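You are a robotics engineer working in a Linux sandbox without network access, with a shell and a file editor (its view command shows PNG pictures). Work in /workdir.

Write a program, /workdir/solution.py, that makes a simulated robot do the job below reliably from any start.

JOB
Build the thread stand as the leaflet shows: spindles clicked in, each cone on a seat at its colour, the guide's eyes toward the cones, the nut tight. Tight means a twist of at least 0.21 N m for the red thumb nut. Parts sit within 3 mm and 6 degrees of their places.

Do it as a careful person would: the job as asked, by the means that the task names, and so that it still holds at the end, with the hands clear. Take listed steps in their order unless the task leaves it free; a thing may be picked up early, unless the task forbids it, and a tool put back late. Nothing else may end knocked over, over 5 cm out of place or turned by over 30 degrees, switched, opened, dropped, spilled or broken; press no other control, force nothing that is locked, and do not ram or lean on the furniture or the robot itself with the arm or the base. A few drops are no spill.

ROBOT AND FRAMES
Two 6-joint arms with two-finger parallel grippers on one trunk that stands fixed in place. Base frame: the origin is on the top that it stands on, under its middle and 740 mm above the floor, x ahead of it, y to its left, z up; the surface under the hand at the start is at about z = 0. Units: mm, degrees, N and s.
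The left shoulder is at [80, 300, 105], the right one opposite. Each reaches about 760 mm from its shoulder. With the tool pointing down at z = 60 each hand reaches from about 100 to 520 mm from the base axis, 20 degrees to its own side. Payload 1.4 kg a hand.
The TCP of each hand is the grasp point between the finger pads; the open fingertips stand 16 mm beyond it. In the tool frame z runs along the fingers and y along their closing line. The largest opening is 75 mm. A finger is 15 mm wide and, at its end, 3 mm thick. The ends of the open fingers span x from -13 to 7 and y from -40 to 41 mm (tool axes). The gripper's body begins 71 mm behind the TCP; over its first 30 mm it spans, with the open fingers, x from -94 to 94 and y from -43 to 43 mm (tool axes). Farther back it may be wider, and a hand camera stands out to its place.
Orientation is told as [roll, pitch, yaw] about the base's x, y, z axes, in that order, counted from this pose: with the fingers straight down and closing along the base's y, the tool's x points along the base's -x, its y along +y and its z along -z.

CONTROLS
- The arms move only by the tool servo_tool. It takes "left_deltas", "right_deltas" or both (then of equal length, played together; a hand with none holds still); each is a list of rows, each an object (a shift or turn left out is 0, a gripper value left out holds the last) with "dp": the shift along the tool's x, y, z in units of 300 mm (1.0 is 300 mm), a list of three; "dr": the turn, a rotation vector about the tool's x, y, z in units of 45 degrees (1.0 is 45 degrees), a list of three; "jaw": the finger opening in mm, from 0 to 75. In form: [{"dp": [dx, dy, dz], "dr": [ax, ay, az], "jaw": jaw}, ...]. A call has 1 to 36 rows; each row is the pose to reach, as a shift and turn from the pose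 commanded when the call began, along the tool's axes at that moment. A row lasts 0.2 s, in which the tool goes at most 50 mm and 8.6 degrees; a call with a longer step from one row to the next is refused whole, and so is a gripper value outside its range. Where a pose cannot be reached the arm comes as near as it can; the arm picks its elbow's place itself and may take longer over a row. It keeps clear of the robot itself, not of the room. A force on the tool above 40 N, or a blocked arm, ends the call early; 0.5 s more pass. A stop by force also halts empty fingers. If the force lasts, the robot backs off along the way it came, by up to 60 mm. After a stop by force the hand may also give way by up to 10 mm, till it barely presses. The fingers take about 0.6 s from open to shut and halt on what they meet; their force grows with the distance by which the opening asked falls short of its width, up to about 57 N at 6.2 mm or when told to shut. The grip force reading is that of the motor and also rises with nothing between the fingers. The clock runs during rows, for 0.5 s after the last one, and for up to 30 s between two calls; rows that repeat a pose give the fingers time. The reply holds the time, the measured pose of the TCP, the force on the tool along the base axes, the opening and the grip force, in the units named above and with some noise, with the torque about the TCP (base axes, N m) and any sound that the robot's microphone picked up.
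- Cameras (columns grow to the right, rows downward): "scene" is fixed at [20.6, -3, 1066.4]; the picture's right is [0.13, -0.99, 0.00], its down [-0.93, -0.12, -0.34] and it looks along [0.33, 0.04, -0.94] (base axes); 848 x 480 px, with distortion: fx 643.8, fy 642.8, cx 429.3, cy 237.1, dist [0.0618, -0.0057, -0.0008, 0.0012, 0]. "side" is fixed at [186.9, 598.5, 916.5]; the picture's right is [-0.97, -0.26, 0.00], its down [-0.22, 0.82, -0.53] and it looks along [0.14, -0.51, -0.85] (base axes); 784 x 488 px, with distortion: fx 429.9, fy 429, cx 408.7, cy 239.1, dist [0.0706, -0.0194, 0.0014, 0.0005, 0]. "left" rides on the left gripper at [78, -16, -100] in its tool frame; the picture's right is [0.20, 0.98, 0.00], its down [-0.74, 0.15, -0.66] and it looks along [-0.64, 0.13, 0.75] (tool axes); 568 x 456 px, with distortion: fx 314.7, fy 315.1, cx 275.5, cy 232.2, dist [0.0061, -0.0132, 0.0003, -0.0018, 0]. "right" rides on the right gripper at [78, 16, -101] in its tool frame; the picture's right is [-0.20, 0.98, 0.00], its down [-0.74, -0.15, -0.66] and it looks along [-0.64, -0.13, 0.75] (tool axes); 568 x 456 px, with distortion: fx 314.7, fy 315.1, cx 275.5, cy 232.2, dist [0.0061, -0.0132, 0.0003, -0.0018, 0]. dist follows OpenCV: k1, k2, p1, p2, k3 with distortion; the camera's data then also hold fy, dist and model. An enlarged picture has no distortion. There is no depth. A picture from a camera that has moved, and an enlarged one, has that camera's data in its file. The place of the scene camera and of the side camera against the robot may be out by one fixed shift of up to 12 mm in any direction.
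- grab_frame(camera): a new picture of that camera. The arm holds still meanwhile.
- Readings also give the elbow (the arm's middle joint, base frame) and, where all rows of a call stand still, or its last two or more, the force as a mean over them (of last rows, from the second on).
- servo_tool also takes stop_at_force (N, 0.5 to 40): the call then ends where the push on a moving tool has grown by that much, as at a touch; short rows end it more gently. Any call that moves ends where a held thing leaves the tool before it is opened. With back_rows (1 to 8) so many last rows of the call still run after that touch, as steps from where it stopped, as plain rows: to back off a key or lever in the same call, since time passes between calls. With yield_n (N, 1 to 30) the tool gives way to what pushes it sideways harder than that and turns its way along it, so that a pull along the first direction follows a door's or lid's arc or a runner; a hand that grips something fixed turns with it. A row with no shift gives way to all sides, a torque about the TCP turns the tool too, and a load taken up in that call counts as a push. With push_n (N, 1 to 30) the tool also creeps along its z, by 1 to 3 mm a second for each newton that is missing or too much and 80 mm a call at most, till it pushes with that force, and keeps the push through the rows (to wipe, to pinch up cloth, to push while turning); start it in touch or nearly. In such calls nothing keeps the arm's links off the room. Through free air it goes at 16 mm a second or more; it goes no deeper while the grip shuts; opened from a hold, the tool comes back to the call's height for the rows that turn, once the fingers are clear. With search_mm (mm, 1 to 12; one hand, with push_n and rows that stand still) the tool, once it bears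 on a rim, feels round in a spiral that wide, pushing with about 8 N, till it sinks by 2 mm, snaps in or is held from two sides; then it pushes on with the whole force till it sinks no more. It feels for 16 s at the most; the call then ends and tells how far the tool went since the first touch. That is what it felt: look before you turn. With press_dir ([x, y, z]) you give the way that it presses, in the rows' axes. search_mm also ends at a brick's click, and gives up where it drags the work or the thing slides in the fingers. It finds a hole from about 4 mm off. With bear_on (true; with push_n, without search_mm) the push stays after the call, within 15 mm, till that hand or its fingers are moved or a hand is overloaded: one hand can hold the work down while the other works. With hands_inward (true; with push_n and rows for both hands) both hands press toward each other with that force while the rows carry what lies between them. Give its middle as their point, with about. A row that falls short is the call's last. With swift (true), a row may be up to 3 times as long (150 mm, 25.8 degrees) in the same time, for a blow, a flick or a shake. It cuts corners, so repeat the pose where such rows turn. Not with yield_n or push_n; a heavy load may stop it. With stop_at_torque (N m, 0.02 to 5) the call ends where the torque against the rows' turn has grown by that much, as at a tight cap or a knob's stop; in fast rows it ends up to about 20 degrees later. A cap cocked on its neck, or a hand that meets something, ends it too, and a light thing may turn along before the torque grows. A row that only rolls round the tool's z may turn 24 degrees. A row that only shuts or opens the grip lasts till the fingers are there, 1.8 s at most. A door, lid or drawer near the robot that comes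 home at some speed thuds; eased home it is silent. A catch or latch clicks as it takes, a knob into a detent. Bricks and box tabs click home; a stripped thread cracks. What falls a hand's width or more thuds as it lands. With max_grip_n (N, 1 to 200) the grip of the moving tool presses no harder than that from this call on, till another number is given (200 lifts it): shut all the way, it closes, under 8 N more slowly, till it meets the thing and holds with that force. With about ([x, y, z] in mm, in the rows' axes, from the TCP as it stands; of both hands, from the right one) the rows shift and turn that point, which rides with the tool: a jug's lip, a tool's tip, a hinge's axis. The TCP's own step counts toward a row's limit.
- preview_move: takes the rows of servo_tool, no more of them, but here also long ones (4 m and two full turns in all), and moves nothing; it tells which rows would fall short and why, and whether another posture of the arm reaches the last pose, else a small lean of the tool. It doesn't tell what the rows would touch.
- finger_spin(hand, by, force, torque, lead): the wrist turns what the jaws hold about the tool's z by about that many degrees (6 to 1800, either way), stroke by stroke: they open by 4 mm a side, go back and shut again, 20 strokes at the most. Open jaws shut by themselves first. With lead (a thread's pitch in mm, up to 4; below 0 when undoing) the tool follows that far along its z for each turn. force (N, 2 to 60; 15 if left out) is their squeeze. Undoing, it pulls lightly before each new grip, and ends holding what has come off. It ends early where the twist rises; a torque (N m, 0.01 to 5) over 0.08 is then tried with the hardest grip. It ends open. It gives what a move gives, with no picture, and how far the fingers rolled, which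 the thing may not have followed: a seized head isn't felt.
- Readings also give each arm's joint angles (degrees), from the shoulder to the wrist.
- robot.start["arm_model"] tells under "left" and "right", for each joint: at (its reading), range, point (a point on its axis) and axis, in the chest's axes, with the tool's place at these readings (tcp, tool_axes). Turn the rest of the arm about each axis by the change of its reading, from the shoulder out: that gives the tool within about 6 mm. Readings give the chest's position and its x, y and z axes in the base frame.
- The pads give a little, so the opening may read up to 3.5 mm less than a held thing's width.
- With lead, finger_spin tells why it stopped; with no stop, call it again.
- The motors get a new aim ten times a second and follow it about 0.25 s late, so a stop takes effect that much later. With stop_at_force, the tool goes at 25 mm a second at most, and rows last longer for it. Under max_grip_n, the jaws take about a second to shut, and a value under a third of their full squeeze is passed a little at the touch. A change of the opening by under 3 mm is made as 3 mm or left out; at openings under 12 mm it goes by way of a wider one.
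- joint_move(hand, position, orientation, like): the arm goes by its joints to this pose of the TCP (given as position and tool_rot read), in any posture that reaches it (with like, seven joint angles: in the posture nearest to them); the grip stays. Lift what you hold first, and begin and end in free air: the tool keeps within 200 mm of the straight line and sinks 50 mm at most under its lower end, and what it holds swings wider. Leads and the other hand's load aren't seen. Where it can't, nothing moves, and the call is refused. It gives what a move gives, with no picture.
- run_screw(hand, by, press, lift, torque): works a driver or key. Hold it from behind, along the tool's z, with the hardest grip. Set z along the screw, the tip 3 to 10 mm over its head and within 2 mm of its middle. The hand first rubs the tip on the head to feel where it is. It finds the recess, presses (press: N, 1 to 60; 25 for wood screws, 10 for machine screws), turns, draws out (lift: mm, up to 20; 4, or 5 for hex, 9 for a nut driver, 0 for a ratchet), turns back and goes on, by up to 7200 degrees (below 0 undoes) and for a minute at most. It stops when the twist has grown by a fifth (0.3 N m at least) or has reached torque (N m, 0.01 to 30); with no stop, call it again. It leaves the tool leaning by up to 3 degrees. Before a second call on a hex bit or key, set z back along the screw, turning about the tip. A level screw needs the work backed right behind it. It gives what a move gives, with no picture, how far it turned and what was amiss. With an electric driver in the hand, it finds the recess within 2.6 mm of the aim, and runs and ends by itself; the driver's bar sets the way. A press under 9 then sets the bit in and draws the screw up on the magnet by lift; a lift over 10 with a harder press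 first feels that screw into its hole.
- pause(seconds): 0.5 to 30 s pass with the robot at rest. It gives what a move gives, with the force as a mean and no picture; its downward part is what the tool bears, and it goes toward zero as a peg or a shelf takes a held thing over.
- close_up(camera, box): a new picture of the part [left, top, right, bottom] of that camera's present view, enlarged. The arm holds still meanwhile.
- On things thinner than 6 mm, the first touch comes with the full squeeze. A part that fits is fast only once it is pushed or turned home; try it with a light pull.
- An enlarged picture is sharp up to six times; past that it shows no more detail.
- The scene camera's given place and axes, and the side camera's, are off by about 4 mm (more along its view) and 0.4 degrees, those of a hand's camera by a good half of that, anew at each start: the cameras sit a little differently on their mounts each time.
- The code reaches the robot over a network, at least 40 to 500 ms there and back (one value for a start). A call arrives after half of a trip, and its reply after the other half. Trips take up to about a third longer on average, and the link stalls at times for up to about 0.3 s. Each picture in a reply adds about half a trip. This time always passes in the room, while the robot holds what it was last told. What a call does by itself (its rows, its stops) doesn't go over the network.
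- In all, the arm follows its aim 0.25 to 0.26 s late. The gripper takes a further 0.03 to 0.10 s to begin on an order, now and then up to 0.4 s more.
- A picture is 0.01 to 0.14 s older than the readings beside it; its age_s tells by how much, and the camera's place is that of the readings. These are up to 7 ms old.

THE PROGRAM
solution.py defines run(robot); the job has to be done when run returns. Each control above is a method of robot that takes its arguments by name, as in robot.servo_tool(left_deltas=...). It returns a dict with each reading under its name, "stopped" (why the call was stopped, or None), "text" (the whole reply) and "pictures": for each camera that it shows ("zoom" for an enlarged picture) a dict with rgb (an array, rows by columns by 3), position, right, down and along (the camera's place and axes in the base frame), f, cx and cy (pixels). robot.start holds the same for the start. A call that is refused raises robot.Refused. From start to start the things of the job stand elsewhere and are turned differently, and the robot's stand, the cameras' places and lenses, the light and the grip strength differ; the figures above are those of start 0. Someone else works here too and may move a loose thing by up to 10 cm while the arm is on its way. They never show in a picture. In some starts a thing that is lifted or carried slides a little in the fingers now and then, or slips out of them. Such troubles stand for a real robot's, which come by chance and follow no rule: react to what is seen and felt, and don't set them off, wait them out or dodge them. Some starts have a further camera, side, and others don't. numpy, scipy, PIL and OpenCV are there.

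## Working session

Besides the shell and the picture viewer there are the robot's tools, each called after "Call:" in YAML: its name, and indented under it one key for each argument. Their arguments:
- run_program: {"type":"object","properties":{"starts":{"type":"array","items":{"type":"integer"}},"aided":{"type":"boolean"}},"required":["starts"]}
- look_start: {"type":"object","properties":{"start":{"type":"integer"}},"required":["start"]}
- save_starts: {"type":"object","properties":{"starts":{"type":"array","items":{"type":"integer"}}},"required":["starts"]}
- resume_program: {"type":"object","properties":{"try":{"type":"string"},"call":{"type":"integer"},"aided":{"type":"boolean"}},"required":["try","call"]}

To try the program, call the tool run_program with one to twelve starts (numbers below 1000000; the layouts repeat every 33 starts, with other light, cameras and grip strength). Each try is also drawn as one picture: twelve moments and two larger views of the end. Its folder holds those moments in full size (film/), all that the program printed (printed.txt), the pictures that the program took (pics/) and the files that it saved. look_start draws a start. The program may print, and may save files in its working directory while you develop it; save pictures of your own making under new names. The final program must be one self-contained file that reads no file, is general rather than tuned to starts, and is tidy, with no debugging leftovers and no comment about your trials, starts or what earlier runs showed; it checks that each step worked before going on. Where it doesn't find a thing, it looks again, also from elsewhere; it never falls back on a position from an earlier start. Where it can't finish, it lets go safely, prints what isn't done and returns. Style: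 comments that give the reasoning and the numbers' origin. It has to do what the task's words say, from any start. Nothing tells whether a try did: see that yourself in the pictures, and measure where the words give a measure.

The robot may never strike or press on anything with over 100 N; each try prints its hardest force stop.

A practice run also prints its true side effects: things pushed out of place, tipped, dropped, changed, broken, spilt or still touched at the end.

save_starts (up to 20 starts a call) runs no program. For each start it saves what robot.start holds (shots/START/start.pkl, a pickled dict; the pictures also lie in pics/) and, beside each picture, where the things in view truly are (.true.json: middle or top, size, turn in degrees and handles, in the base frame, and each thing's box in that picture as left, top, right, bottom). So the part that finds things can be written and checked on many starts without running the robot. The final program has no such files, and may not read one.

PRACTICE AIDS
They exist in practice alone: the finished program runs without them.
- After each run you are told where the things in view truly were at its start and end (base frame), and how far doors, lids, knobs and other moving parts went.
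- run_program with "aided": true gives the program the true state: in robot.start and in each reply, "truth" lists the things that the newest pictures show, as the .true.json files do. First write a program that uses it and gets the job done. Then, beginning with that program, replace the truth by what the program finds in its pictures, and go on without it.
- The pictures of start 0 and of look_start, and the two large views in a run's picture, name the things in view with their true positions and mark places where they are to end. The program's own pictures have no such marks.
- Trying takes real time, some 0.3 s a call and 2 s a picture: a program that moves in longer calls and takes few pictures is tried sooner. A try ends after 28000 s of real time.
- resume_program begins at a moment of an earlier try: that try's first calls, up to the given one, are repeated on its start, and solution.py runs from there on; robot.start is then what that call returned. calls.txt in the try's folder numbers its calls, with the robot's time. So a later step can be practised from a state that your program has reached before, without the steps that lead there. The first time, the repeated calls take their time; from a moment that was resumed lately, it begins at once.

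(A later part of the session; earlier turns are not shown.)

```bash
cd /workdir; cat src/65_planning.py
```

```text
# ----------------------------------------------------------------------------------------------
# Planning. A grip is the tool's pose in the part's frame, and a stance is an arm with a grip at
# one place. Costs weigh strain, closeness and risk: about 2 is easy.
# ----------------------------------------------------------------------------------------------
Kind = collections.namedtuple("Kind", "grips turns force")
Move = collections.namedtuple("Move", "arm grip meeting")
Plan = collections.namedtuple("Plan", "cost moves")
NO_PLAN = Plan(np.inf, [])
GAPE = 17  # the fingers open this much wider than the part
AWKWARD = 9  # above this cost it is worth changing the grip on the way


class Grip:
    """A grip's cost, pose and width. roll is how the part will move as the fingers shut, and
    fallen tells a grip that is meant for a part that has fallen over."""

    def __init__(self, cost, pose, width, roll=KEYED[0], fallen=False):
        self.cost, self.pose, self.width, self.roll, self.fallen = cost, pose, width, roll, fallen

    def turned(self, spin):
        return Grip(self.cost, spin @ self.pose, self.width, self.roll)


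def upright_grip(height, tilt, pad=0.0):
    """The part's axis passes between the pads at this height, pad mm beyond the TCP."""
    return shift(0, 0, height) @ tool_turn(0, tilt * DEG) @ shift(0, 0, -pad)


def tip_grip(tilt, height=0.0):
    """For low parts: the fingertips' lowest corner stays at least 2 mm above the underside."""
    return upright_grip(max(height, 2 + 6 * np.cos(tilt * DEG) + 6.5 * abs(np.sin(tilt * DEG))), tilt, 9)


def resting(shape, tilt):
    """The shape's pose on the table when it is tipped by so many degrees about its y axis."""
    T = turn(1, tilt * DEG)
    return shift(-UP * apply(T, shape.corners)[:, 2].min()) @ T


# How each part can come to rest on the table, as tilts that follow from its outline.
RESTS = {BASE: (0,), SEAT: (0, 122), NUT: (0, 180, 90), CONE: (0, 94.2), SPINDLE: (92.8,), MAST: (90,), BAR: (0,)}


def fallen_grips(shape, heights, width):
    """Grips from above, at heights along the axis of a part that has fallen over."""
    rests = [resting(shape, tilt) for tilt in RESTS[shape] if tilt]
    return [Grip(1 + abs(t - 10) / 25, inv(rest) @ shift(x, 0, 0) @ flip @ tip_grip(t, z), width, fallen=True)
            for rest in rests for x, _, z in apply(rest, np.outer(heights, UP))
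            for t in (10, 30, -15, -32) for flip in END_FOR_END]


def bar_grips(places, sides, width, depth, leans=(0,)):
    """At places between the eyes, from the sides at these angles. At the end of its reach a hand
    may lean across the bar; shutting then rolls the bar up onto an edge."""
    grips = []
    for t, x, side, flip, lean in itertools.product((10, 25, -15, 35, 41), places, sides, END_FOR_END, leans):
        frame = shift(x, 0, 5.8) @ turn(0, side * DEG)
        roll = shift(UP * (width + GAPE) / 2 * abs(np.sin(lean * DEG))) @ turn(0, lean * DEG)
        grips.append(Grip(abs(t - 10) / 30 + abs(x) / 60 + abs(lean) / 5,
                          frame @ flip @ shift(0, 0, -depth / 2) @ tip_grip(t), width, frame @ roll @ inv(frame)))
    return grips


# The wrist cannot point the tool straight down above z = 180, so tall work needs a tilt. At 10
# degrees the wrist lies over the TCP, which suits a hard push; at 45 the camera would meet the bar.
# A low grip on a spindle leaves its top to the other hand. The mast is taken as low as the
# gripper's body allows, so that the camera sees its foot. Cones and seats are hollow, so they get
# a light grip.
KINDS = {
    SPINDLE: Kind([Grip(abs(t - 10) / 15, upright_grip(78, t), 10) for t in (10, 20, 0, 30, 40, 50, 60)]
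                  + [Grip(5, upright_grip(38, t), 10) for t in (35, 50, 65)]
                  + fallen_grips(SPINDLE, (35, 65, 85), 10), ROUND, 60),
    SEAT: Kind([Grip(abs(t - 10) / 25, upright_grip(20, t, 6), 25) for t in (10, 20, 0, 30, 40, -15, -30, 55, -42)]
               + fallen_grips(SEAT, (2,), 54), ROUND, 25),
    CONE: Kind([Grip(abs(t - 25) / 30, upright_grip(72, t, 4), 40) for t in (25, 15, 35, 45, 0, 55, -15, -30)]
               + fallen_grips(CONE, (30,), 45) + fallen_grips(CONE, (66,), 41), ROUND, 18),
    MAST: Kind([Grip(abs(t - 20) / 20, upright_grip(max(MAST_TOP - 67 / np.cos(t * DEG), 100), t, 5), 14)
                for t in (20, 10, 30, 40, 0, 50, 60)] + fallen_grips(MAST, (55, 105), 14), SQUARE, 60),
    BAR: Kind(bar_grips((-20, 20), (0, 180), 20, 12, (0, -10, 10, -15, 15))
              + bar_grips((-108, -34, 34, 108), (90, -90), 12, 20), KEYED, 60),
    NUT: Kind([Grip(abs(t - 20) / 40, shift(0, 0, 2) @ tip_grip(t), 30) for t in (26, 32, 38, 43, 10, 0, -15, -30)]
              + fallen_grips(NUT, (10,), 30), ROUND, 40),
}


def strain(arm, q, least=3):
    """A straight wrist is the most exact, and postures near a limit leave no room to correct."""
    slack = arm.slack(q).min(-1)
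    return np.where(slack > least, ((q[..., 4] / 0.7) ** 2 + (q[..., 5] / 1.8) ** 2).mean(-1)
                    + np.maximum(10 - slack, 0) / 7, np.inf)


def stance(cell, arm, width, tools, rise, around, press=0):
    """Of several tool poses, the one that is best to come to, to press down from with so many N,
    and to rise from by so many mm: its cost and its index."""
    q = arm.joints_for(np.stack([tools @ shift(0, 0, -40), tools @ shift(0, 0, -20), tools,
                                 shift(UP * rise / 2) @ tools, shift(UP * rise) @ tools], 1))
    lowest = apply(tools, hand_shape(width + GAPE).corners)[..., 2].min(1)
    # A grip that has been made is a little off the planned one, so it gets some grace.
    grace = 2 * bool(arm.held)
    costs = np.where(lowest > 0.5 - grace, strain(arm, q, 3 - grace), np.inf) + cell.random.uniform(0, cell.whim, len(tools))
    best = (np.inf, None)
    for k in np.argsort(costs):
        if costs[k] >= best[0]:
            break
        gaps = [*cell.room(arm, q[k, :3], width + GAPE, around), *cell.room(arm, q[k, 3:], width, around)]
        if press:
            gaps += list(arm.own_room(arm.bear(tools[k], tools[k, :3, 3], -press * UP)[None], width))
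        cost = costs[k] + (max(15 - min(gaps), 0) / 6) ** 2
        if min(gaps) > 2.5 - cell.whim and cost < best[0]:
            best = (cost, k)
    return best


def stances(cell, part, T, rise, around, choices=None, taking=False):
    """For each arm and grip that can have the part at T: the cost, and how the grip is turned
    about the part's axis. Choices are pairs of an arm and a grip."""
    kind, found = KINDS[part.shape], {}
    if choices is None:
        fallen = lean_of(T) > 45 * DEG and part.shape is not BAR
        choices = itertools.product(cell.arms, [grip for grip in kind.grips if grip.fallen == fallen])
    for arm, grip in choices:
        tools = T @ kind.turns @ (grip.roll @ grip.pose if taking else grip.pose)
        cost, k = stance(cell, arm, grip.width, tools, rise, around, 30 * (part.shape is SPINDLE and not taking))
        if cost < np.inf:
            found[arm, grip] = (cost + grip.cost / 2, kind.turns[k])
    return found


def present_grip(arm):
    """The grip as it truly is. It costs more with each attempt that has failed."""
    return Grip(4 * arm.cell.whim, inv(arm.in_hand), round(arm.hold) + 1)


def outset(cell, part, around):
    """The stances from which the part's way can begin."""
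    for arm in cell.arms:
        if arm.held is part:
            return {(arm, present_grip(arm)): (0, KEYED[0])}
    return stances(cell, part, part.T, 30, around, taking=True)


@functools.lru_cache(None)
def hand_gaps(shape, giver, give, take):
    """For each turn of the second grip about the part's axis, the gap between the two hands as
    one comes and the other goes."""
    def hand(arm, grip, tools):
        return [Thing("hand", hand_shape(grip.width + GAPE * gaping), tools) for gaping in (0, 1)] + [
            Thing("camera", CAMERA_CASE, tools @ arm.mount)]

    taker, turns = giver.cell.other(giver), KINDS[shape].turns
    return np.min([clearance(hand(taker, take, turns @ take.pose @ shift(0, 0, -coming)),
                             hand(giver, give, give.pose @ shift(0, 0, -going)))
                   for coming, going in ((0, 0), (30, 0), (0, 30))], 0)


def in_both_hands(cell, part, arms, grips, apart):
    """Poses in the air at which both arms reach the part, the easiest first, each with its cost,
    the second grip's turn and the arms' postures as they draw back. Such poses are rare, so the
    best tenth of a random lot is scattered anew, twice."""
    count, low, high = 3000, (200, -220, 200), (500, 220, 420)
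    spins = cell.random.choice(np.flatnonzero(apart > 4), count)
    poses = np.tile(np.eye(4), (count, 1, 1))
    poses[:, :3, :3] = Rotation.from_quat(cell.random.normal(size=(count, 4))).as_matrix()
    poses[:, :3, 3] = cell.random.uniform(low, high, (count, 3))
    for scatter in (0.3, 0.2, 0):
        tools = [poses @ grips[0].pose, poses @ KINDS[part.shape].turns[spins] @ grips[1].pose]
        ways = np.array([arm.joints_for(np.stack([T @ shift(0, 0, -back) for back in (0, 40, 80)], 1))
                         for arm, T in zip(arms, tools)])
        costs = sum(strain(arm, way, -90 if scatter else 3) for arm, way in zip(arms, ways))
        costs += np.maximum(20 - apart[spins], 0) / 4
        for T in tools:
            # The part's weight tends to swing it round between the pads.
            levers = apply(poses, [(part.shape.low + part.shape.high) / 2])[:, 0] - T[:, :3, 3]
            costs += (np.einsum("ni,ni->n", np.cross(levers, UP), T[:, :3, 1]) / 60) ** 2
        if scatter:
            keep = np.argsort(costs)[:count // 10].repeat(10)
            poses, spins = poses[keep], spins[keep]
            poses[:, :3, :3] = Rotation.from_rotvec(cell.random.normal(0, scatter, (count, 3))).as_matrix() @ poses[:, :3, :3]
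            poses[:, :3, 3] = np.clip(cell.random.normal(poses[:, :3, 3], 160 * scatter), low, high)
    return [(costs[k], poses[k], spins[k], ways[:, k]) for k in np.argsort(costs)[:np.isfinite(costs).sum()]]


@functools.lru_cache(None)
def meeting(part, giver, give, take):
    """Where in the air an arm can pass the part to the other: the cost, the part's pose, and the
    turn of the second grip about the part's axis."""
    cell = giver.cell
    arms, grips, around = (giver, cell.other(giver)), (give, take), cell.standing(part)
    apart = hand_gaps(part.shape, giver, give, take)
    for cost, T, spin, ways in in_both_hands(cell, part, arms, grips, apart)[:120:3]:
        bodies = [arm.body(way[0], grip.width + GAPE) for arm, way, grip in zip(arms, ways, grips)]
        gaps = [*clearance([part.at(T[None])], around + cell.fixtures + bodies[0][3:] + bodies[1][3:]) - 15]
        needed = min(apart[spin] - 2, 15)
        for arm, way, grip, body in zip(arms, ways, grips, bodies[::-1]):
            # Neither arm may cut off the other's way to its parking place.
            home = way[2] + np.outer(np.linspace(0, 1, 14) ** 2, arm.parked() - way[2])
            for postures, things in ((way, around), (home, [part.at(T)])):
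                if min(gaps) > needed:
                    gaps += list(cell.room(arm, postures, grip.width + GAPE, things + body))
        if min(gaps) > needed:
            return cost, T, KINDS[part.shape].turns[spin]
    return np.inf, None, None


def chains(cell, part, starts, ends):
    """Lists of arms and grips, with their least costs, that lead from a stance at a start to one
    at an end. If no one grip does that well, the part changes hands once or twice."""
    def cheapest(options):
        ranked = sorted(options, key=lambda option: options[option][0])
        return [option for arm in cell.arms for option in [each for each in ranked if each[0] is arm][:24]]

    found = [(starts[option][0] + ends[option][0], [option]) for option in starts if option in ends]
    if all(cost > AWKWARD for cost, _ in found):
        for first, last in itertools.product(cheapest(starts), cheapest(ends)):
            cost = starts[first][0] + ends[last][0] + 3
            if first[0] is last[0]:
                found += [(cost + 3 + grip.cost, [first, (cell.other(first[0]), grip), last])
                          for grip in KINDS[part.shape].grips if grip.cost < 1.3]
            else:
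                found.append((cost, [first, last]))
    return sorted(found, key=lambda entry: entry[0])


def best_plan(cell, part, starts, ends, longest=3):
    """The cheapest plan with so many grips at the most."""
    best, searches = NO_PLAN, 0
    for cost, chain in chains(cell, part, starts, ends):
        if cost >= best.cost or searches > 200:
            break
        passes = [(giver, give, take) for (giver, give), (_, take) in zip(chain, chain[1:])]
        if len(chain) > longest or not all(hand_gaps(part.shape, *each).max() > 4 for each in passes):
            continue
        spin = starts[chain[0]][1]
        moves = [Move(chain[0][0], chain[0][1].turned(spin), None)]
        for giver, give, take in passes:
            more, T, further = meeting(part, giver, give, take)
            cost, searches = cost + more / 2, searches + 1
            if cost >= best.cost:
                break
            moves.append(Move(cell.other(giver), take.turned(spin @ further), T @ inv(spin)))
            spin = spin @ further
        else:
            best = Plan(cost, moves)
    return best


def plan(cell, part, goal, rise, around=None, longest=3):
    """The best way to take the part to a goal pose that is entered from rise mm above."""
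    around = cell.standing(part) if around is None else around
    starts = outset(cell, part, around)
    best = best_plan(cell, part, starts, stances(cell, part, goal, rise, around, starts), 1)
    if best.cost > AWKWARD and longest > 1:
        ends = stances(cell, part, goal, rise, around) | stances(cell, part, goal, rise, around, starts)
        best = best_plan(cell, part, starts, ends, longest)
    return best


def free_spots(cell, part, around):
    """Poses on the table with room round them, those within easy reach first."""
    spots = np.array([(x, y, 0.0) for x in range(150, 520, 30) for y in range(-540, 541, 30)])
    around = [*around, *cell.fixtures[1:], *(link for arm in cell.arms for link in arm.body()[-2:])]
    gaps = np.min([thing.shape.gap(apply(inv(thing.T), spots + 10 * UP)) for thing in around], 0)
    reaches = np.array([np.linalg.norm(spots - arm.foot[:3, 3], axis=1) for arm in cell.arms])
    costs = (np.abs(reaches - 330).min(0) + np.abs(reaches - 330).mean(0)) / 100 - np.minimum(gaps, 120) / 40
    chosen = []
    for spot in spots[np.argsort(costs)]:
        if all(np.linalg.norm(spot - other) > 55 for other in chosen):
            poses = shift(spot) @ (yaws(45) if part.shape is BAR else KEYED)
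            poses = poses[clearance([part.at(poses)], around) > 25]
            chosen += [spot] * bool(len(poses))
            yield from poses


def plan_relay(cell, part, goal, rise, later=None):
    """A way to a spot on the table from which one grip takes the part on to its goal, once things
    stand as they will later. Returns the cost of both, the plan for the first and the spot."""
    around = cell.standing(part)
    later = around if later is None else later
    starts, ends = outset(cell, part, around), stances(cell, part, goal, rise, later)
    best = (np.inf, NO_PLAN, None)
    if starts and ends and 0 in RESTS[part.shape]:
        for tried, T in enumerate(itertools.islice(free_spots(cell, part, around + later), 120)):
            onward = best_plan(cell, part, stances(cell, part, T, 30, later, ends, True), ends, 1).cost
            if onward < best[0]:
                there = stances(cell, part, T, 30, around) | stances(cell, part, T, 30, around, starts)
                first = best_plan(cell, part, starts, there, 2)
                if first.cost + onward < best[0]:
                    best = (first.cost + onward, first, T)
            if tried >= 8 and best[0] < np.inf:
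                break
    return best


def best_spin(cell, arm, goal, rise):
    """A round or square part may arrive spun about its own axis, as suits the arm best. The grip
    is a little off the planned one, so it gets 3 mm of grace."""
    part = arm.held
    for _, spin in stances(cell, part, shift(3 * UP) @ goal, rise - 3, cell.standing(), [(arm, present_grip(arm))]).values():
        return spin
    raise Trouble(f"the {arm.name} hand cannot bring the {part.name} there")
```

```bash
cd /workdir; cat src/70_handling.py src/88_mending.py
```

```text
# ----------------------------------------------------------------------------------------------
# Handling. The hand comes and goes along its own axis, which keeps the part in its camera's view,
# and it lifts and lowers straight up and down.
# ----------------------------------------------------------------------------------------------
def free_length(arm, T, way, longest):
    """How far, up to longest mm, the tool can go from T along a direction."""
    lengths = np.arange(0, longest + 1, 5)
    poses = np.array([shift(way * length) @ T for length in lengths])
    blocked = np.flatnonzero(arm.slack(arm.joints_for(poses)) < 2)
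    return lengths[max(blocked[0] - 1, 0)] if len(blocked) else lengths[-1]


def clear_of(part, T):
    """How far back along its axis the tool must be for even shut fingers to clear the part."""
    backs = np.arange(10, 130, 5)
    hands = Thing("hand", hand_shape(0), np.array([T @ shift(0, 0, -back) for back in backs]))
    return backs[np.argmax(clearance([hands], [part]) > 8)]


def loose_in_hand(part, tool):
    """Between flat pads a part can slide and swing, but hardly leave their plane."""
    lever = np.eye(6)
    lever[3:, :3] = np.cross(np.eye(3), part.T[:3, 3] - tool[:3, 3]).T
    return lever @ spread(tool, (0.7, 2, 1), (2, 0.8, 2)) @ lever.T


def landmark(cell, target, *without):
    """A target as a fit may move it, and the other things. The mast has play in its socket. The
    base lies flat, and the spindles that have clicked in are one with it."""
    if target.shape is MAST:
        return target.at(target.T, spread(target.T, (1, 1, 1.5), (2, 2, 1))), cell.standing(target, *without)
    fast = [thing for thing in cell.standing(*without) if thing.shape is SPINDLE and thing.site]
    shape = Assembly([(BASE, KEYED[0]), *((SPINDLE, thing.site.pose) for thing in fast)])
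    return (Thing(target.name, shape, target.T, spread(target.T, (0.3, 0.3, 0.5), (2.5, 2.5, 1.5))),
            cell.standing(target, *fast, *without))


def seek_in_hand(views, arm, part, reach, others):
    """The part may have slid between the pads, by up to so many mm and degrees."""
    step = min(200 / part.size(), 2)
    ticks = np.arange(-(reach // step), reach // step + 1) * step
    sweep(views, part, inv(arm.in_hand) @ turn(1, ticks * DEG) @ arm.in_hand, reach, 1 + (reach > 15), others,
          arm.tcp()[:3, [0, 2]].T)


def take_bearings(cell, view, point, reach):
    """Sets a hand's camera right by the things round a point. At the end of its reach an arm may
    be 12 mm off its model, and one thin part does not tell in which way. Returns on how many
    edge samples that rests."""
    near = [thing for thing in cell.standing() if thing.shape in RESTS and np.linalg.norm(thing.middle() - point) < 230]
    supposed, others = view.camera.T, cell.standing(*near)
    group = Thing("group", Assembly([(thing.shape, thing.T) for thing in near]), np.eye(4))
    sweep([view], group, KEYED, reach, 1, others, across_sight(view, point))
    view.camera.T, near = inv(group.T) @ supposed, [thing.at(thing.T) for thing in near]
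    for span in (4, 2.5, 2.5):
        view.camera.cov = spread(view.camera.T, [reach / 20] * 3, [reach / 2] * 3)
        fit([view], near, span, others, {view.camera: supposed})
    view.camera.cov, evidence = None, sum(thing.seen for thing in near if thing.support > 0.6)
    if evidence < 40 and reach < 14:
        view.camera.T = supposed
        return take_bearings(cell, view, point, 14)
    return evidence


def sight_standing(cell, arm, part, drift, reach):
    """Measures a standing part. Returns the drift: the shift from true poses to those that the
    arm's model has here."""
    view = cell.view(arm, apply(drift, part.middle()), min(0.8 * part.size(), 200) + 2 * reach + 20)
    supposed, others = view.camera.T, cell.standing(part)
    view.camera.T = inv(drift) @ supposed
    evidence = take_bearings(cell, view, part.middle(), reach)
    seen = part.at(part.T, spread(np.eye(4), (0.3, 0.3, 1), (1, 1, 0.5)))
    fit([view], [seen], 2.5, others)
    # What is nearly hidden is taken on trust; the fingers will tell.
    showing = len(view.outline(seen, others)[0]) > 25
    if showing and (seen.support < 0.7 or part.shape is BAR):
        moved = part.at(part.T, spread(np.eye(4), (0.4, 0.4, 3), (5, 5, 1.5)))
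        home_in([view], moved, 12, others)
        fit([view], [moved], 2.5, others, {moved: part.T})
        seen = max(seen, moved, key=lambda thing: thing.seen)
    note("inspect", [view], [seen], twist_between(part.T, seen.T), twist_between(seen.T, supposed @ inv(view.camera.T) @ seen.T), evidence)
    if seen.support < SURE[part.shape] if showing else evidence < 40:
        raise Lost(part, "is not where it was")
    part.T = seen.T
    return supposed @ inv(view.camera.T)


def sight_offered(cell, arm, part, reach):
    """Measures a part in the other hand."""
    view = cell.view(arm, part.middle(), min(0.8 * part.size(), 200) + 2 * reach + 20)
    seen, others, giver = part.at(part.T), cell.standing(), cell.other(arm)
    seek_in_hand([view], giver, seen, reach, others)
    sweep([view], seen, KEYED, 4, 1, others, across_sight(view, part.middle()))
    seen.cov = loose_in_hand(seen, giver.tcp()) + spread(seen.T, [0.3] * 3, [2] * 3)
    fit([view], [seen], 2.5, others)
    note("offered", [view], [seen], twist_between(part.T, seen.T))
    # Where little of it shows, that little has to match well.
    if seen.support >= (MATCH if seen.seen > 25 else 0.8) and seen.seen >= 10:
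        part.T, giver.in_hand = seen.T, inv(giver.tcp()) @ seen.T
    elif reach < 25:
        sight_offered(cell, arm, part, 25)
    else:
        raise Lost(part, "is not where it was")


def take_hold(cell, arm, part, grip):
    """Comes up to the part, looking as it comes, and shuts the fingers on it."""
    G, drift = grip.roll @ grip.pose, np.eye(4)
    T = part.T @ G
    near = clear_of(part, T)
    far = free_length(arm, T, -T[:3, 2], near + 40)
    cell.travel(arm, arm.joints_for(T @ shift(0, 0, -far)), grip.width + GAPE)
    for reach in (14, 5) if far > near + 10 else (14,):
        if reach == 5:
            arm.glide(T @ shift(0, 0, -near))
        if part in cell.standing():
            drift = sight_standing(cell, arm, part, drift, reach)
        else:
            sight_offered(cell, arm, part, reach)
        T = drift @ part.T @ G
    arm.glide(T, 12)
    arm.settle(T, 1.0)
    note("at grip", twist_between(T, arm.tcp()))
    arm.jaws(0, 6, max_grip_n=KINDS[part.shape].force)
    note("shut", arm.gape(), arm.reading("gripper_force"), twist_between(T, arm.tcp()))
    # The pads give, so the opening may read 3.5 mm under the part's width.
    if not grip.width - 5 < arm.gape() < grip.width + 3:
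        arm.jaws(grip.width + GAPE)
        arm.glide(T @ shift(0, 0, -far))
        raise Lost(part, "was missed by the fingers")
    # Shutting squares the part between the pads, so only a miss within their plane remains.
    miss = twist_between(np.eye(4), inv(arm.tcp()) @ T) * (0, 1, 0, 1, 0, 1)
    arm.held, arm.in_hand, arm.hold = part, nudged(np.eye(4), miss) @ inv(grip.pose), arm.gape()
    part.T = arm.tcp() @ arm.in_hand


def lift(cell, arm, least):
    """Straight up by so many mm, or more till the held part is free of what it stood in."""
    heights = np.arange(least, 130, 5)
    poses = np.array([shift(UP * height) @ arm.held.T for height in heights])
    height = heights[np.argmax(clearance([arm.held.at(poses)], cell.standing()) > 8)]
    arm.glide(shift(UP * free_length(arm, arm.tcp(), UP, height)) @ arm.tcp(), 12)
    note("lifted", arm.gape(), arm.reading("contact_force"))


def draw_back(arm, part, least=0):
    T = arm.tcp()
    arm.glide(T @ shift(0, 0, -free_length(arm, T, -T[:3, 2], max(clear_of(part, T) + 15, least))), 15)


def let_go(arm, back=0):
    """Takes the strain out of the arm, so that it does not spring, then opens and draws back."""
    part = arm.held
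    arm.ramp([arm.q])
    arm.jaws(arm.gape() + GAPE)
    arm.held = None
    draw_back(arm, part, back)


def hand_over(cell, part, move):
    """The other arm brings the part to the meeting, and this move's arm takes it there."""
    giver = cell.other(move.arm)
    cell.travel(giver, giver.joints_for(move.meeting @ inv(giver.in_hand)))
    take_hold(cell, move.arm, part, move.grip)
    let_go(giver, 80)
    cell.park(giver)


def take_up(cell, part, moves):
    """Follows a plan till the part is in its last grip. Returns the arm that has it."""
    cell.park(cell.other(moves[0].arm))
    if moves[0].arm.held is not part:
        part.haunts = [part.T]
        take_hold(cell, moves[0].arm, part, moves[0].grip)
        lift(cell, moves[0].arm, 50)
    for move in moves[1:]:
        hand_over(cell, part, move)
    return moves[-1].arm


def watch(cell, arm, goal, depth):
    """Brings the other arm's camera to see the held part enter its goal, from the side of this
    arm's camera. It leaves this arm room to go down and to draw back."""
    watcher, point, down = cell.other(arm), goal[:3, 3] + UP * depth, goal @ inv(arm.in_hand)
    ahead = arm.joints_for(np.array([down @ shift(0, 0, -back) for back in (0, 35, 70)]))
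    sight = (arm.tcp() @ arm.lens_mount())[:3, 3] - point
    postures = cell.outlooks(watcher, point, (200, 520), (12, 50))
    across = (watcher.frames(postures)[-1] @ watcher.lens_mount())[:, :3, 3] - point
    alike = np.abs(unit(across[:, :2]) @ unit(sight[:2]))
    costs = 4 * alike ** 2 + np.linalg.norm(across, axis=1) / 100
    points = point + np.array(list(itertools.product((-12, 12), (-12, 12), (2, 25))))
    blockers = [*cell.standing(), *arm.body()]
    if arm.held.shape is BAR:
        # Seen from its end, the bar would hide the mast.
        points = point + np.outer((25, -8, -20, -32, -44, -56), UP)
        blockers = [arm.held.at(shift(UP * (depth + 4)) @ goal), *(b for b in blockers if b.shape is not MAST)]
    with cell.avoiding([part for q in ahead[joint_room(ahead) > 0] for part in arm.body(q, 60)[:6]]):
        return [watcher] if cell.go_and_look(watcher, postures, points, blockers, costs, 1.0) else []


def sight_work(cell, eyes, target, point, width, search):
    """Measures the held part and its target in the same pictures. Their distance from each other
    is then exact, whatever the arms' models miss. The part is sought so many mm round its place in
    the hand; 0 if that has just been measured. Returns the target as the first eye has it."""
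    arm, (seen, others) = eyes[0], landmark(cell, target)
    part, tool = arm.held.at(arm.held.T), arm.tcp()
    views = [cell.view(eye, point, width) for eye in eyes]
    if search:
        seek_in_hand(views, arm, part, search, [seen, *others])
    part.cov = loose_in_hand(part, tool) * (1 if search else 0.15)
    for view in views[1:]:
        # The two arms' models differ by a mm or two, so the second camera is set by what both see.
        view.camera.cov = spread(view.camera.T, [0.15] * 3, [1.5] * 3)
    priors = {t: t.T for t in (part, seen, *(view.camera for view in views))}
    align(views, [part, seen], point, max(5, search / 2), others)
    fit(views, [part, seen], 1.8, others, priors)
    note("work", views, [part, seen], twist_between(tool @ arm.in_hand, part.T), twist_between(target.T, seen.T))
    if min(part.support, seen.support) < 0.6 and search < 25:
        return sight_work(cell, eyes, target, point, 260, 25)
    if seen.support < MATCH and seen.showing > 30:
        cell.things[0].lost = True
        raise Lost(target, "is not where it was")
    if min(part.support, seen.support) < MATCH:
        raise Trouble(f"the {part.name} and its place do not show clearly")
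    arm.held.T, arm.in_hand = part.T, inv(tool) @ part.T
    return seen


# ----------------------------------------------------------------------------------------------
# Mending: finding again what has been moved or dropped.
# ----------------------------------------------------------------------------------------------
SHOWS = {BASE: "white", SEAT: "grey", NUT: "red", SPINDLE: "thin", MAST: "thin", BAR: "black"}
PLAIN_TOP = Shape([box((-170, 170), (-46, 50), (PLATE_TOP - 1, PLATE_TOP))])


def tint_of(thing):
    return SHOWS.get(thing.shape, thing.name.split()[0])


def tumbles(thing):
    """Poses in which a dropped thing may come to rest, on the table or on the base: upright, or
    leaning on something no higher than a cone. The steps move its ends by about 10 mm."""
    step, round_part = min(1200 / thing.size(), 30), thing.shape not in (BAR, MAST)
    tilts = (*RESTS[thing.shape][1:], *np.arange(step, 90 if thing.shape is BAR else 181, step))
    rests = [T for T in (resting(thing.shape, tilt) for tilt in tilts) if apply(T, thing.shape.corners)[:, 2].max() < 110]
    poses = np.vstack([KEYED if round_part else yaws(step), *(yaws(step) @ T for T in rests)])
    return np.vstack([poses, shift(PLATE_TOP * UP) @ poses])


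def find_nearby(views, thing, known):
    """A thing may be where it was after all, or have dropped straight down and stayed upright."""
    trials = [(T, (4,)) for T in (thing.T, *thing.haunts)]
    trials += [(level(*thing.T[:2, 3], z, yaw_of(thing.T)), (24, 6)) for z in (0, PLATE_TOP + 1)]
    best, merit = None, 0.58
    for T, reaches in trials:
        match = thing.at(T)
        edges = confirm(views, match, known, reaches)
        note("likely", [match], float(edges))
        if edges > merit and match.support > 0.55 and match.seen > 40:
            best, merit = match, edges + 0.05
    return best


def look_alikes(thing):
    """Colour tells neither which end of a rod is which, nor on which face a square one lies."""
    upended = [shift(0, 0, thing.shape.high[2] * k) @ turn(1, k * np.pi) for k in (0, 1)]
    return {BAR: bar_rolls(0, 90, -90), SPINDLE: upended, NUT: upended,
            MAST: [T @ roll for T in upended for roll in yaws(45, 90)]}.get(thing.shape, KEYED)


def find_anywhere(cell, views, area, thing, known):
    """The best match for a thing in an area, in any way that it can lie."""
    if thing.shape is BASE:
        return Survey(views, cell.tables, *area).find(thing.name, BASE, "white", yaws(3, 180), known, END_FOR_END)
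    # What looks alike is left out. For bright steel, that is all but the base's plain top.
    tint = tint_of(thing)
    for view in views:
        if tint == "thin":
            view.ignore([known[0], *(arm.body()[-1] for arm in cell.arms)])
            view.ignore([Thing("top", PLAIN_TOP, known[0].T)], 0)
        view.ignore([other for other in known[1:] if tint in ("thin", tint_of(other))])
    match = Survey(views, cell.tables, *area).find(thing.name, thing.shape, tint, tumbles(thing), known,
                                                   look_alikes(thing), True)
    return match and examine(cell, match, known)


def examine(cell, match, known):
    """Enlarged pictures from two sides tell whether a match is true, and which way round it lies."""
    middle, views, points = match.middle(), [], apply(match.T, match.shape.corners[::5])
    arm = min(cell.arms, key=lambda arm: np.linalg.norm(middle - arm.foot[:3, 3]) + 300 * bool(arm.held))
    postures = cell.outlooks(arm, middle, (200, 450), (35, 80))
    sides = unit((arm.frames(postures)[-1] @ arm.lens_mount())[:, :3, 3] - middle)
    for _ in range(2):
        costs = sum(8 * sides @ unit(view.camera.T[:3, 3] - middle) for view in views)
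        if cell.go_and_look(arm, postures, points, known, costs):
            views.append(cell.view(arm, middle, match.size() + 30))
    if not views:
        return match
    ways = [match.at(match.T @ variant) for variant in look_alikes(match)]
    for way in ways:
        confirm(views, way, known, (6, 3), True)
    best = max(ways, key=lambda way: way.support)
    note("examined", ways)
    note("best", views, [best])
    return best if best.support > SURE[best.shape] else None


def refind(cell, thing):
    """Looks for a thing round its last place, then all over the table."""
    riders = [other for other in cell.things if other.site] if thing.shape is BASE else []
    known = cell.standing(thing, *riders)
    here, span = thing.middle()[:2], 130 + thing.size() / 2
    cell.things.remove(thing) if thing.shape is not BASE else None
    cell.unknown = [Thing("somewhere", Shape([box((-span, span), (-span, span), (0, 105))]), shift(*here, 0))]
    try:
        for area in ((here - span, here + span), TABLE):
            views = look_over(cell, *area, 4 if area is not TABLE else 3)
            found = views and (find_nearby(views, thing, cell.standing(thing))
                               or find_anywhere(cell, views, area, thing, known))
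            if found:
                break
        else:
            raise Trouble(f"the {thing.name} is nowhere to be seen")
    finally:
        cell.unknown = []
        cell.things.append(thing) if thing.shape is not BASE else None
    note("REFOUND", views[:4], [found], twist_between(thing.T, found.T)[3:])
    if np.linalg.norm((found.T - thing.T)[:3, 3]) > 6:
        thing.site = None
    if not thing.site:
        thing.T = found.T
    for rider in sorted(riders, key=lambda rider: rider.site.target is not thing):
        rider.T = rider.site.target.T @ rider.site.pose


def back_off(cell, arm):
    """Gets a hand out of whatever it touches: a loaded one upward, an empty one along its axis."""
    if arm.held:
        if clearance([arm.held.at(arm.held.T[None])], cell.standing() + cell.fixtures)[0] < 20:
            lift(cell, arm, 20)
    elif cell.room(arm, arm.q[None])[0] < 15:
        arm.jaws(min(arm.gape() + GAPE, 75))
        T = arm.tcp()
        arm.glide(T @ shift(0, 0, -free_length(arm, T, -T[:3, 2], 50)), 10)


def mend(cell):
    for arm in cell.arms:
        back_off(cell, arm)
    for thing in cell.things[:]:
        if thing.lost and thing in cell.standing():
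            for arm in cell.arms:
                if not arm.held:
                    arm.jaws(75)
            refind(cell, thing)
        thing.lost = False


def persist(cell, step, *arguments):
    """Does a step and mends what goes wrong. Each new attempt is planned a little differently."""
    for attempt in range(9):
        cell.whim = min(attempt / 2, 2.5)
        try:
            if attempt:
                mend(cell)
            return step(cell, *arguments)
        # A fit to a picture that shows next to nothing may fail in its arithmetic.
        except (Trouble, ValueError) as trouble:
            print(f"Trouble: {trouble}.")
            note("TROUBLE", trouble, traceback.format_exc()[-600:])
            last = trouble
    raise Trouble(last)


def put_down(cell, arm):
    """Frees a hand: its part goes to the first free spot that it can reach."""
    for T in itertools.islice(free_spots(cell, arm.held, cell.standing()), 40) if arm.held else ():
        for tilt in RESTS[arm.held.shape]:
            with contextlib.suppress(Trouble):
                set_down(cell, arm, T @ resting(arm.held.shape, tilt))
            if not arm.held:
                return


def stand_down(cell):
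    """Puts down what the hands hold, and takes them out of the way."""
    for arm in cell.arms:
        with contextlib.suppress(Trouble):
            back_off(cell, arm)
        put_down(cell, arm)
    for arm in cell.arms + cell.arms:
        with contextlib.suppress(Trouble):
            cell.park(arm)
```

```bash
cd /workdir; grep -l "leant" runs/*/notes.txt runs/*/printed.txt 2>/dev/null; grep -h -o "the [a-z]* [a-z ]* leant on something[^.]*" runs/*/notes.txt | sort | uniq -c | sort -rn | head -30
```

```text
runs/033_start80/notes.txt
runs/038_start61/notes.txt
runs/038_start65/notes.txt
      9 the right forearm leant on something, up to 7 N
      8 the right upper arm leant on something, up to 9 N
      3 the right forearm leant on something, up to 8 N
      1 the right upper arm leant on something, up to 19 N
      1 the right upper arm leant on something, up to 12 N
      1 the right upper arm leant on something, up to 10 N
```

```bash
cd /workdir; for r in 033_start80 038_start61 038_start65; do echo == $r; grep -n "leant" runs/$r/notes.txt | cut -c1-260 | head -14; done; cat dev/st.py; cat /tmp/w/h1.py
```

```text
== 033_start80
248:[357]    | the right upper arm leant on something, up to 9 N
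268:[365]    | the right upper arm leant on something, up to 9 N
288:[373]    | the right upper arm leant on something, up to 9 N
308:[381]    | the right upper arm leant on something, up to 9 N
328:[389]    | the right upper arm leant on something, up to 9 N
343:[392]    | the right upper arm leant on something, up to 10 N
363:[400]    | the right upper arm leant on something, up to 9 N
383:[408]    | the right upper arm leant on something, up to 9 N
403:[416]    | the right upper arm leant on something, up to 9 N
== 038_start61
368:[643]    | the right upper arm leant on something, up to 19 N
370:[644]    | the right upper arm leant on something, up to 12 N
== 038_start65
172:[278]    | the right forearm leant on something, up to 7 N
173:[279]    | the right forearm leant on something, up to 7 N
174:[280]    | the right forearm leant on something, up to 7 N
175:[281]    | the right forearm leant on something, up to 7 N
176:[282]    | the right forearm leant on something, up to 7 N
177:[283]    | the right forearm leant on something, up to 7 N
178:[284]    | the right forearm leant on something, up to 8 N
179:[285]    | the right forearm leant on something, up to 8 N
180:[286]    | the right forearm leant on something, up to 8 N
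182:[287]    | the right forearm leant on something, up to 7 N
184:[288]    | the right forearm leant on something, up to 7 N
185:[289]    | the right forearm leant on something, up to 7 N
"""Offline access to the states and pictures of full runs."""
import sys; sys.path.insert(0,'/workdir/dev')
from off import *
import re
def module(): 
    m=build('xlib.py'); m.DRAW[0]=False; return m
def states(run): return sorted(int(re.findall(r'state_(\d+)',f)[0]) for f in glob.glob(f'/workdir/runs/{run}/state_*.pkl'))
def cell_at(m,run,n,first=None):
    R=Replay(run); R.start=[e for e in R.log if e.get('n',1e9)<=n and 'left_position' in e['reply']][-1]['reply']
    c=m.load_state(R,run,n,first); R.i=[i for i,e in enumerate(R.log) if e.get('n')==n][0]+1; return c
def views_of(m,run,only=None):
    st=pickle.load(open(f'/workdir/runs/{run}/state_{states(run)[0]}.pkl','rb'))
    return run_views(m,run,[a['errors'] for a in st['arms']],only)[1]
import sys; sys.path.insert(0,'/workdir/dev')
from st import *
m=module(); m.ECHO[0]=False; DEG=m.DEG; np.set_printoptions(precision=1,suppress=True)
run='038_start63'
L=pickle.load(open(f'runs/{run}/log.pkl','rb')); s=L['start']
print(s['text'][-700:]); print({k:(v['position'],v['along'],v['f'],v['rgb'].shape if 'rgb' in v else None) for k,v in s['pictures'].items()}); print(s['arm_model']['left']['point'][0],s['arm_model']['right']['point'][0])
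c=cell_at(m,run,265)
for e in L['log']:
    if e.get('n') in (277,293,294,306) and 'left_position' in e['reply']:
        c.reply=e['reply']; [a.update() for a in c.arms]
        l,r=c.arms; print(e['n'],l.q/DEG,r.q/DEG,'room',c.room(r,r.q[None]),c.room(l,l.q[None]))
        for a in r.body():
            print('   ',a.name,[round(float(m.clearance([a.at(a.T[None])],[b])[0])) for b in l.body()])
print('errors',l.errors[:17],r.errors[:17])
m.FAR=120.
print('true'); 
for a in r.body()[:5]: print('   ',a.name,[round(float(m.clearance([a.at(a.T[None])],[b])[0])) for b in l.body()[:5]])
Tl=l.tcp(); Tr=r.tcp()
for a in c.arms: a.errors=a.errors*0
print('read',(l.tcp()-Tl)[:3,3],(r.tcp()-Tr)[:3,3])
for a in r.body()[:5]: print('   ',a.name,[round(float(m.clearance([a.at(a.T[None])],[b])[0])) for b in l.body()[:5]])
w=r.body()[3]; h=l.body()[0]; P=m.apply(h.T,h.shape.skin); g=w.shape.gap(m.apply(m.inv(w.T),P)); k=g.argmin(); print('hand pt',h.shape.skin[k],'in wrist frame',m.apply(m.inv(w.T),P[k]),'tool frame',m.apply(m.inv(r.tcp()),P[k]))
```

```bash
cd /workdir; cat src/90_job.py src/80_fitting.py
```

```text
# ----------------------------------------------------------------------------------------------
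# The job, in the leaflet's order.
# ----------------------------------------------------------------------------------------------
KIT = {BASE: 1, SPINDLE: 5, SEAT: 5, CONE: 5, MAST: 1, BAR: 1, NUT: 1, LEAFLET: 1}


def get_ready(cell):
    """Calibrates the arms and finds all things. Returns the colours of the five places."""
    cell.things, cell.unknown = [], [canopy(205, True)]
    for arm in cell.arms:
        cell.park(arm)
    base, rack = first_look(cell)
    guess, sightings = base.T, {arm: [] for arm in cell.arms}
    cell.things = [base]
    # Till the survey, the hands keep above the cones, and higher still while they may be 3 cm off.
    mast_room = Thing("rack", Shape([box((-170, 170), (-55, 55), (0, 205))]), rack.T)
    cell.unknown = [canopy(125, True), mast_room]
    calibrate(cell, base, sightings, guess, 4, (240, 450), (30, 88))
    cell.unknown = [canopy(105, True), mast_room]
    calibrate(cell, base, sightings, guess, 5, (180, 330), (25, 88))
    views = []
    for _ in range(3):
        views += look_over(cell, *WORK_AREA, 2)
        things = find_all(cell, views)
        missing = collections.Counter(KIT) - collections.Counter(thing.shape for thing in things)
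        note("found", len(views), things)
        if not missing:
            cell.things, cell.unknown = things, []
            colours = read_marks(cell, views)
            if colours:
                return colours
    raise Trouble("some parts are not to be seen")


def of_shape(cell, shape):
    return [thing for thing in cell.things if thing.shape is shape]


def leaflet_steps(cell, colours):
    """Each step is a list of places, each with the parts that may go there. The heights follow
    from the parts' sizes: holes and socket end 6.5 mm above the table, a seat rests on a
    spindle's collar, and the 12 mm bar on the mast's shoulder."""
    base, (mast,) = cell.things[0], of_shape(cell, MAST)
    spindle_top = 6.5 + SPINDLE.high[2]
    cones = {thing.name: thing for thing in of_shape(cell, CONE)}
    return {
        "spindles": [(Site(base, shift(*hole, 6.5), PIN), of_shape(cell, SPINDLE)) for hole in HOLES],
        "seats": [(Site(base, shift(*hole, 21), spindle_top - 21), of_shape(cell, SEAT)) for hole in HOLES],
        "cones": [(Site(base, shift(*hole, 25), spindle_top - 25), [cones[f"{colour} cone"]])
                  for hole, colour in zip(HOLES, colours)],
        "mast": [(Site(base, shift(*SOCKET, 6.5), SOCKET_TOP - 6.5), [mast])],
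        "bar": [(Site(mast, shift(0, 0, SHOULDER), MAST_TOP - SHOULDER), of_shape(cell, BAR))],
        "nut": [(Site(mast, shift(0, 0, SHOULDER + 12), MAST_TOP - SHOULDER - 12), of_shape(cell, NUT))],
    }


def stage_nut(cell, steps):
    """A nut that the finished stand would put out of reach is moved while it can be."""
    finished, poses = [], {cell.things[0]: cell.things[0].T}
    for site, parts in itertools.chain(*list(steps.values())[2:]):
        poses[parts[0]] = poses[site.target] @ site.pose
        finished.append(parts[0].at(poses[parts[0]]))
    *finished, goal = finished
    later = finished + [thing for thing in cell.things if thing.shape not in KINDS]
    (site, (nut,)), = steps["nut"]
    cost = plan(cell, nut, goal.T, rise_for(nut, site), later, 1).cost
    if cost > AWKWARD or nut not in cell.standing():
        better, first, spot = plan_relay(cell, nut, goal.T, rise_for(nut, site), later)
        note("PLAN stage nut", cost, better, spot if spot is None else spot[:2, 3])
        if first.moves and (better < cost + 2 or nut not in cell.standing()):
            set_down(cell, take_up(cell, nut, first.moves), spot)
    if nut not in cell.standing():
        raise Trouble("there is no place to put the nut down")


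def fetch(cell, part, site):
    """Gets a part into a grip that suits its site, if need be by way of the table or the other
    hand. Returns the arm that has it."""
    goal, rise = site.target.T @ site.pose, rise_for(part, site)
    meeting.cache_clear()
    best = plan(cell, part, goal, rise)
    if best.cost > AWKWARD:
        cost, first, spot = plan_relay(cell, part, goal, rise)
        note("PLAN relay", part.name, best.cost, cost, [move.arm.name for move in first.moves], spot if spot is None else spot[:2, 3])
        if cost + 2 < best.cost:
            set_down(cell, take_up(cell, part, first.moves), spot)
            best = plan(cell, part, goal, rise)
    if not best.moves:
        raise Trouble(f"no grip takes the {part.name} to its place")
    note("PLAN", part.name, best.cost, [(move.arm.name, move.grip.width, round(np.arccos(-move.grip.pose[2, 2]) / DEG)) for move in best.moves])
    return take_up(cell, part, best.moves)


def next_choice(cell, places):
    """The part and the place to do next. The places farthest from the robot come first, so that
    the hand need not reach over finished work, and what is hard to take waits till it has room.
    But the spindle beside the mast stays hard to take, so it gets the first choice of holes."""
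    mast, = of_shape(cell, MAST)
    options = sorted(((k, part) for k, (_, parts) in enumerate(places) for part in parts if not part.site),
                     key=lambda option: -np.linalg.norm((cell.things[0].T @ places[option[0]][0].pose)[:2, 3]))
    beside = [(k, part) for k, part in options if part.shape is SPINDLE and np.linalg.norm((part.T - mast.T)[:2, 3]) < 55]
    for choices in (beside, options) if options[1:] else ():
        best = (AWKWARD, None)
        for k, part in choices[:15]:
            site = places[k][0]
            cost = plan(cell, part, site.target.T @ site.pose, rise_for(part, site), longest=1).cost
            if cost < best[0]:
                best = (cost, (k, part))
            if cost < 3.5:
                break
        if best[1]:
            return best[1]
    return options[0]


def fit_part(cell, part, site):
    if site.target.shape is MAST and not site.target.site:
        # The mast has come out again and has to go in first.
        for arm in cell.arms:
            put_down(cell, arm)
        return
    if not part.site:
        install(cell, fetch(cell, part, site), site)
        checkpoint(cell, part.name)
    if part.shape is NUT:
        screw_down(cell, part, *of_shape(cell, BAR))


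def empty_places(places):
    return [(site, parts) for site, parts in places if not any(part.site is site for part in parts)]


def build(cell, steps, undone):
    """Always goes on with the first step that has an empty place. There are 18 places in all."""
    step = None
    for _ in range(18 + 6):
        undone[:] = [name for name in steps if empty_places(steps[name])]
        if not undone:
            return
        if undone[0] not in (step, "bar", "nut"):
            persist(cell, stage_nut, steps)
        step, cell.whim = undone[0], 0
        places = empty_places(steps[step])
        k, part = next_choice(cell, places)
        persist(cell, fit_part, part, places[k][0])
    raise Trouble("parts keep coming off")


def run(robot):
    cell, undone = Cell(robot), ["spindles", "seats", "cones", "mast", "bar", "nut"]
    try:
        persist(cell, rise_from_start)
        build(cell, leaflet_steps(cell, persist(cell, get_ready)), undone)
        print("The thread stand is built.")
    except Trouble as trouble:
        print(f"Giving up, as {trouble}. Not done: {', '.join(undone)}.")
    finally:
        stand_down(cell)


# ----------------------------------------------------------------------------------------------
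# Fitting. A site is a part's final pose in its target's frame, and how deep it goes in.
# ----------------------------------------------------------------------------------------------
Site = collections.namedtuple("Site", "target pose depth")


def tool_for(arm, goal, height):
    """The tool's pose that has the held part so high over its goal."""
    return shift(UP * height) @ goal @ inv(arm.in_hand)


def offset(arm, goal):
    return arm.held.T[:3, 3] - goal[:3, 3]


def push(arm, goal, force, height=None):
    """Presses on the held part's foot with a force (N) while it stands upright over its goal."""
    height = offset(arm, goal)[2] if height is None else height
    arm.ramp([arm.bear(tool_for(arm, goal, height), goal[:3, 3] + UP * height, force)])


def line_up(cell, eyes, site, rim, widths, within):
    """Brings the part to hang 4 mm over a rim, looking once for each width of picture. Returns its
    goal as the carrying arm has it."""
    arm = eyes[0]
    for look, width in enumerate(widths):
        mouth = apply(site.target.T @ site.pose, UP * rim)
        seen = sight_work(cell, eyes, site.target, (mouth + arm.held.middle()) / 2 if look == 0 else mouth + 12 * UP,
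                          width, 10 if look == 0 else 0)
        goal = seen.T @ site.pose
        T = tool_for(arm, goal, rim + 4)
        if look == 0:
            arm.glide(T, 10)
        arm.settle(T, within, arm.in_hand[:3, 3])
        note("lined up", twist_between(T @ arm.in_hand, arm.held.T))
    return goal


def enter(arm, goal, rim, deep, wiggle, pushes):
    """Lowers the part some mm past a rim, and tells whether it went in. If it lands on the rim, it
    is pushed lightly, turning some degrees to and fro, and more and more toward the middle."""
    arm.glide(tool_for(arm, goal, rim - deep), 3)
    for step in range(pushes + 1):
        off = offset(arm, goal)
        note("enter", off - UP * rim, arm.reading("contact_force"))
        # The wrist is so soft that a part skids far once it slides. One that has gone about as far
        # aside as down is on the rim rather than in the hole.
        aside = np.linalg.norm(off[:2])
        inside = rim - off[2] > max(deep / 2, 1.5 * aside)
        if inside or step == pushes or aside > 9:
            return inside
        push(arm, goal @ turn(2, wiggle * DEG * (-1) ** step),
             -(2.5 + 0.5 * step) * (UP + 0.1 * step * unit(off * (1, 1, 0))), off[2] - 1)


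def thread_in(cell, eyes, site, rim, deep, wiggle=0.0, widths=(150, 90), within=0.5):
    """Takes the part past a rim; where it misses, it is lifted and lined up anew. Returns its goal."""
    for pushes in (3, 3, 6, 8):
        goal = line_up(cell, eyes, site, rim, widths, within)
        if enter(eyes[0], goal, rim, deep, wiggle, pushes):
            return goal
        eyes[0].glide(shift(11 * UP) @ eyes[0].tcp(), 6)
    raise Trouble(f"the {eyes[0].held.name} does not go in")


def lower(arm, goal):
    """Slides the part down to its goal, 20 mm at a time, and presses it there lightly."""
    while offset(arm, goal)[2] > 4:
        before = offset(arm, goal)[2]
        arm.glide(tool_for(arm, goal, max(before - 20, 0)), 7)
        note("lower", offset(arm, goal), arm.reading("contact_force"))
        if offset(arm, goal)[2] > before - 2:
            break
    push(arm, goal, -4 * UP)
    note("down", twist_between(goal, arm.held.T), arm.reading("contact_force"))
    if offset(arm, goal)[2] > 8:
        raise Trouble(f"the {arm.held.name} is stuck on its way down")


def click_home(arm, goal):
    """Pushes harder step by step till the click is heard; push fits take up to 25 N. A hand that
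    has sunk 9 mm too deep is sliding down the spindle."""
    clicks = arm.cell.clicks
    with contextlib.suppress(Stopped):
        for force in range(10, 38, 4):
            if arm.cell.clicks == clicks and offset(arm, goal)[2] > -9:
                push(arm, goal, -force * UP, 1)
                note("press", force, twist_between(goal, arm.held.T), arm.reading("contact_force"))
    push(arm, goal, -2 * UP, 0)


def measure(cell, arm, part, site):
    """By how many mm a part that has been let go sits too high, as this arm's camera sees it."""
    target, others = landmark(cell, site.target, part)
    goal = target.T @ site.pose
    view = cell.view(arm, apply(goal, UP * min(part.shape.high[2] / 2, 40)), 260 if site.target.shape is BASE else 110)
    seen = part.at(goal)
    align([view], [target], goal[:3, 3], 5, [*others, seen])
    fit([view], [target], 2, [*others, seen])
    goal, others = target.T @ site.pose, [*others, target]
    turns = turn(2, np.arange(-10, 11) * DEG) if part.shape is BAR else KEYED
    home, raised = part.at(goal), part.at(goal)
    # What it sits in or on lets it stray sideways by a mm or two only.
    sweep([view], home, turns, 3, 0.5, others)
    raised.T = level(*goal[:3, 3], yaw_of(home.T))
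    sweep([view], raised, [shift(UP * height) for height in np.arange(3, site.depth + 3)], 3, 1, others)
    for seen in (home, raised):
        seen.cov = spread(seen.T, (1.5, 1.5, 3 if part.shape in (MAST, BAR) else 0.01), (1, 1, 1))
        fit([view], [seen], 2, others, {seen: level(*goal[:2, 3], seen.T[2, 3], yaw_of(seen.T))})
    # Long upright edges fit at any height, and a shadow may pass for a nearer rim. So the raised
    # pose has to fit well, and clearly better.
    seen = raised if raised.support > max(home.support + 0.08, 0.66) else home
    note("hyp", [home, raised], float(raised.T[2, 3] - goal[2, 3]))
    note("measure", [view], [seen, target], twist_between(goal, seen.T))
    if seen.support < MATCH:
        raise Lost(cell.things[0] if target.support < MATCH and target.seen else part, "is not in its place")
    return seen.T[2, 3] - goal[2, 3]


def rise_for(part, site):
    """How high over its site the part comes in."""
    return site.depth + (8 if part.shape is NUT else 15)


def install(cell, arm, site):
    """Puts the held part into its site, lets go of it and checks that it sits there."""
    part, clicks = arm.held, cell.clicks
    spun = site._replace(pose=site.pose @ best_spin(cell, arm, site.target.T @ site.pose, rise_for(part, site)))
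    goal = site.target.T @ spun.pose
    part.haunts.append(goal)
    cell.travel(arm, arm.joints_for(tool_for(arm, goal, rise_for(part, site))))
    # Cones and seats have 3 mm to spare over a spindle's point. The rest need a second camera,
    # and so do a new attempt and a hand whose own camera sees little of the base.
    close, (target, others) = part.shape not in (SEAT, CONE), landmark(cell, site.target)
    watched = close or cell.whim or len(cell.view(arm, part.middle(), 260).outline(target, [part, *others])[0]) < 40
    eyes = [arm] + (watch(cell, arm, goal, site.depth) if watched else [])
    if part.shape is NUT:
        # The nut slides 9 mm down the stud before the thread takes it.
        goal = thread_in(cell, eyes, spun, site.depth, 9, 10)
        for angle in (10, -10):
            push(arm, goal @ turn(2, angle * DEG), -4 * UP, 6)
    elif close:
        goal = thread_in(cell, eyes, spun, site.depth, 5, 1.5)
        if part.shape is BAR:
            # Past the stud comes the square tenon, and meanwhile the mast may have tipped in its play.
            arm.glide(tool_for(arm, goal, 19), 5)
            goal = thread_in(cell, eyes, spun, 12, 6, 2, (110, 90))
        (click_home if part.shape is SPINDLE else lower)(arm, goal)
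    else:
        lower(arm, thread_in(cell, eyes, spun, site.depth, 10, 0, (260,), 1))
    let_go(arm)
    part.T = site.target.T @ site.pose
    if part.shape is not NUT:
        too_high = measure(cell, arm, part, site)
        part.T = shift(too_high * UP) @ part.T
        if too_high > 3:
            raise Trouble(f"the {part.name} sits {too_high:.0f} mm too high")
    if part.shape is SPINDLE and cell.clicks == clicks:
        raise Trouble("the spindle has not clicked in")
    part.site = site
    cell.park(cell.other(arm))


def set_down(cell, arm, goal):
    """Stands the held part on the table."""
    part = arm.held
    goal = goal @ best_spin(cell, arm, goal, 25)
    cell.travel(arm, arm.joints_for(tool_for(arm, goal, 25)))
    lower(arm, goal)
    let_go(arm)
    part.T = level(*part.T[:2, 3], 0, yaw_of(part.T))
```

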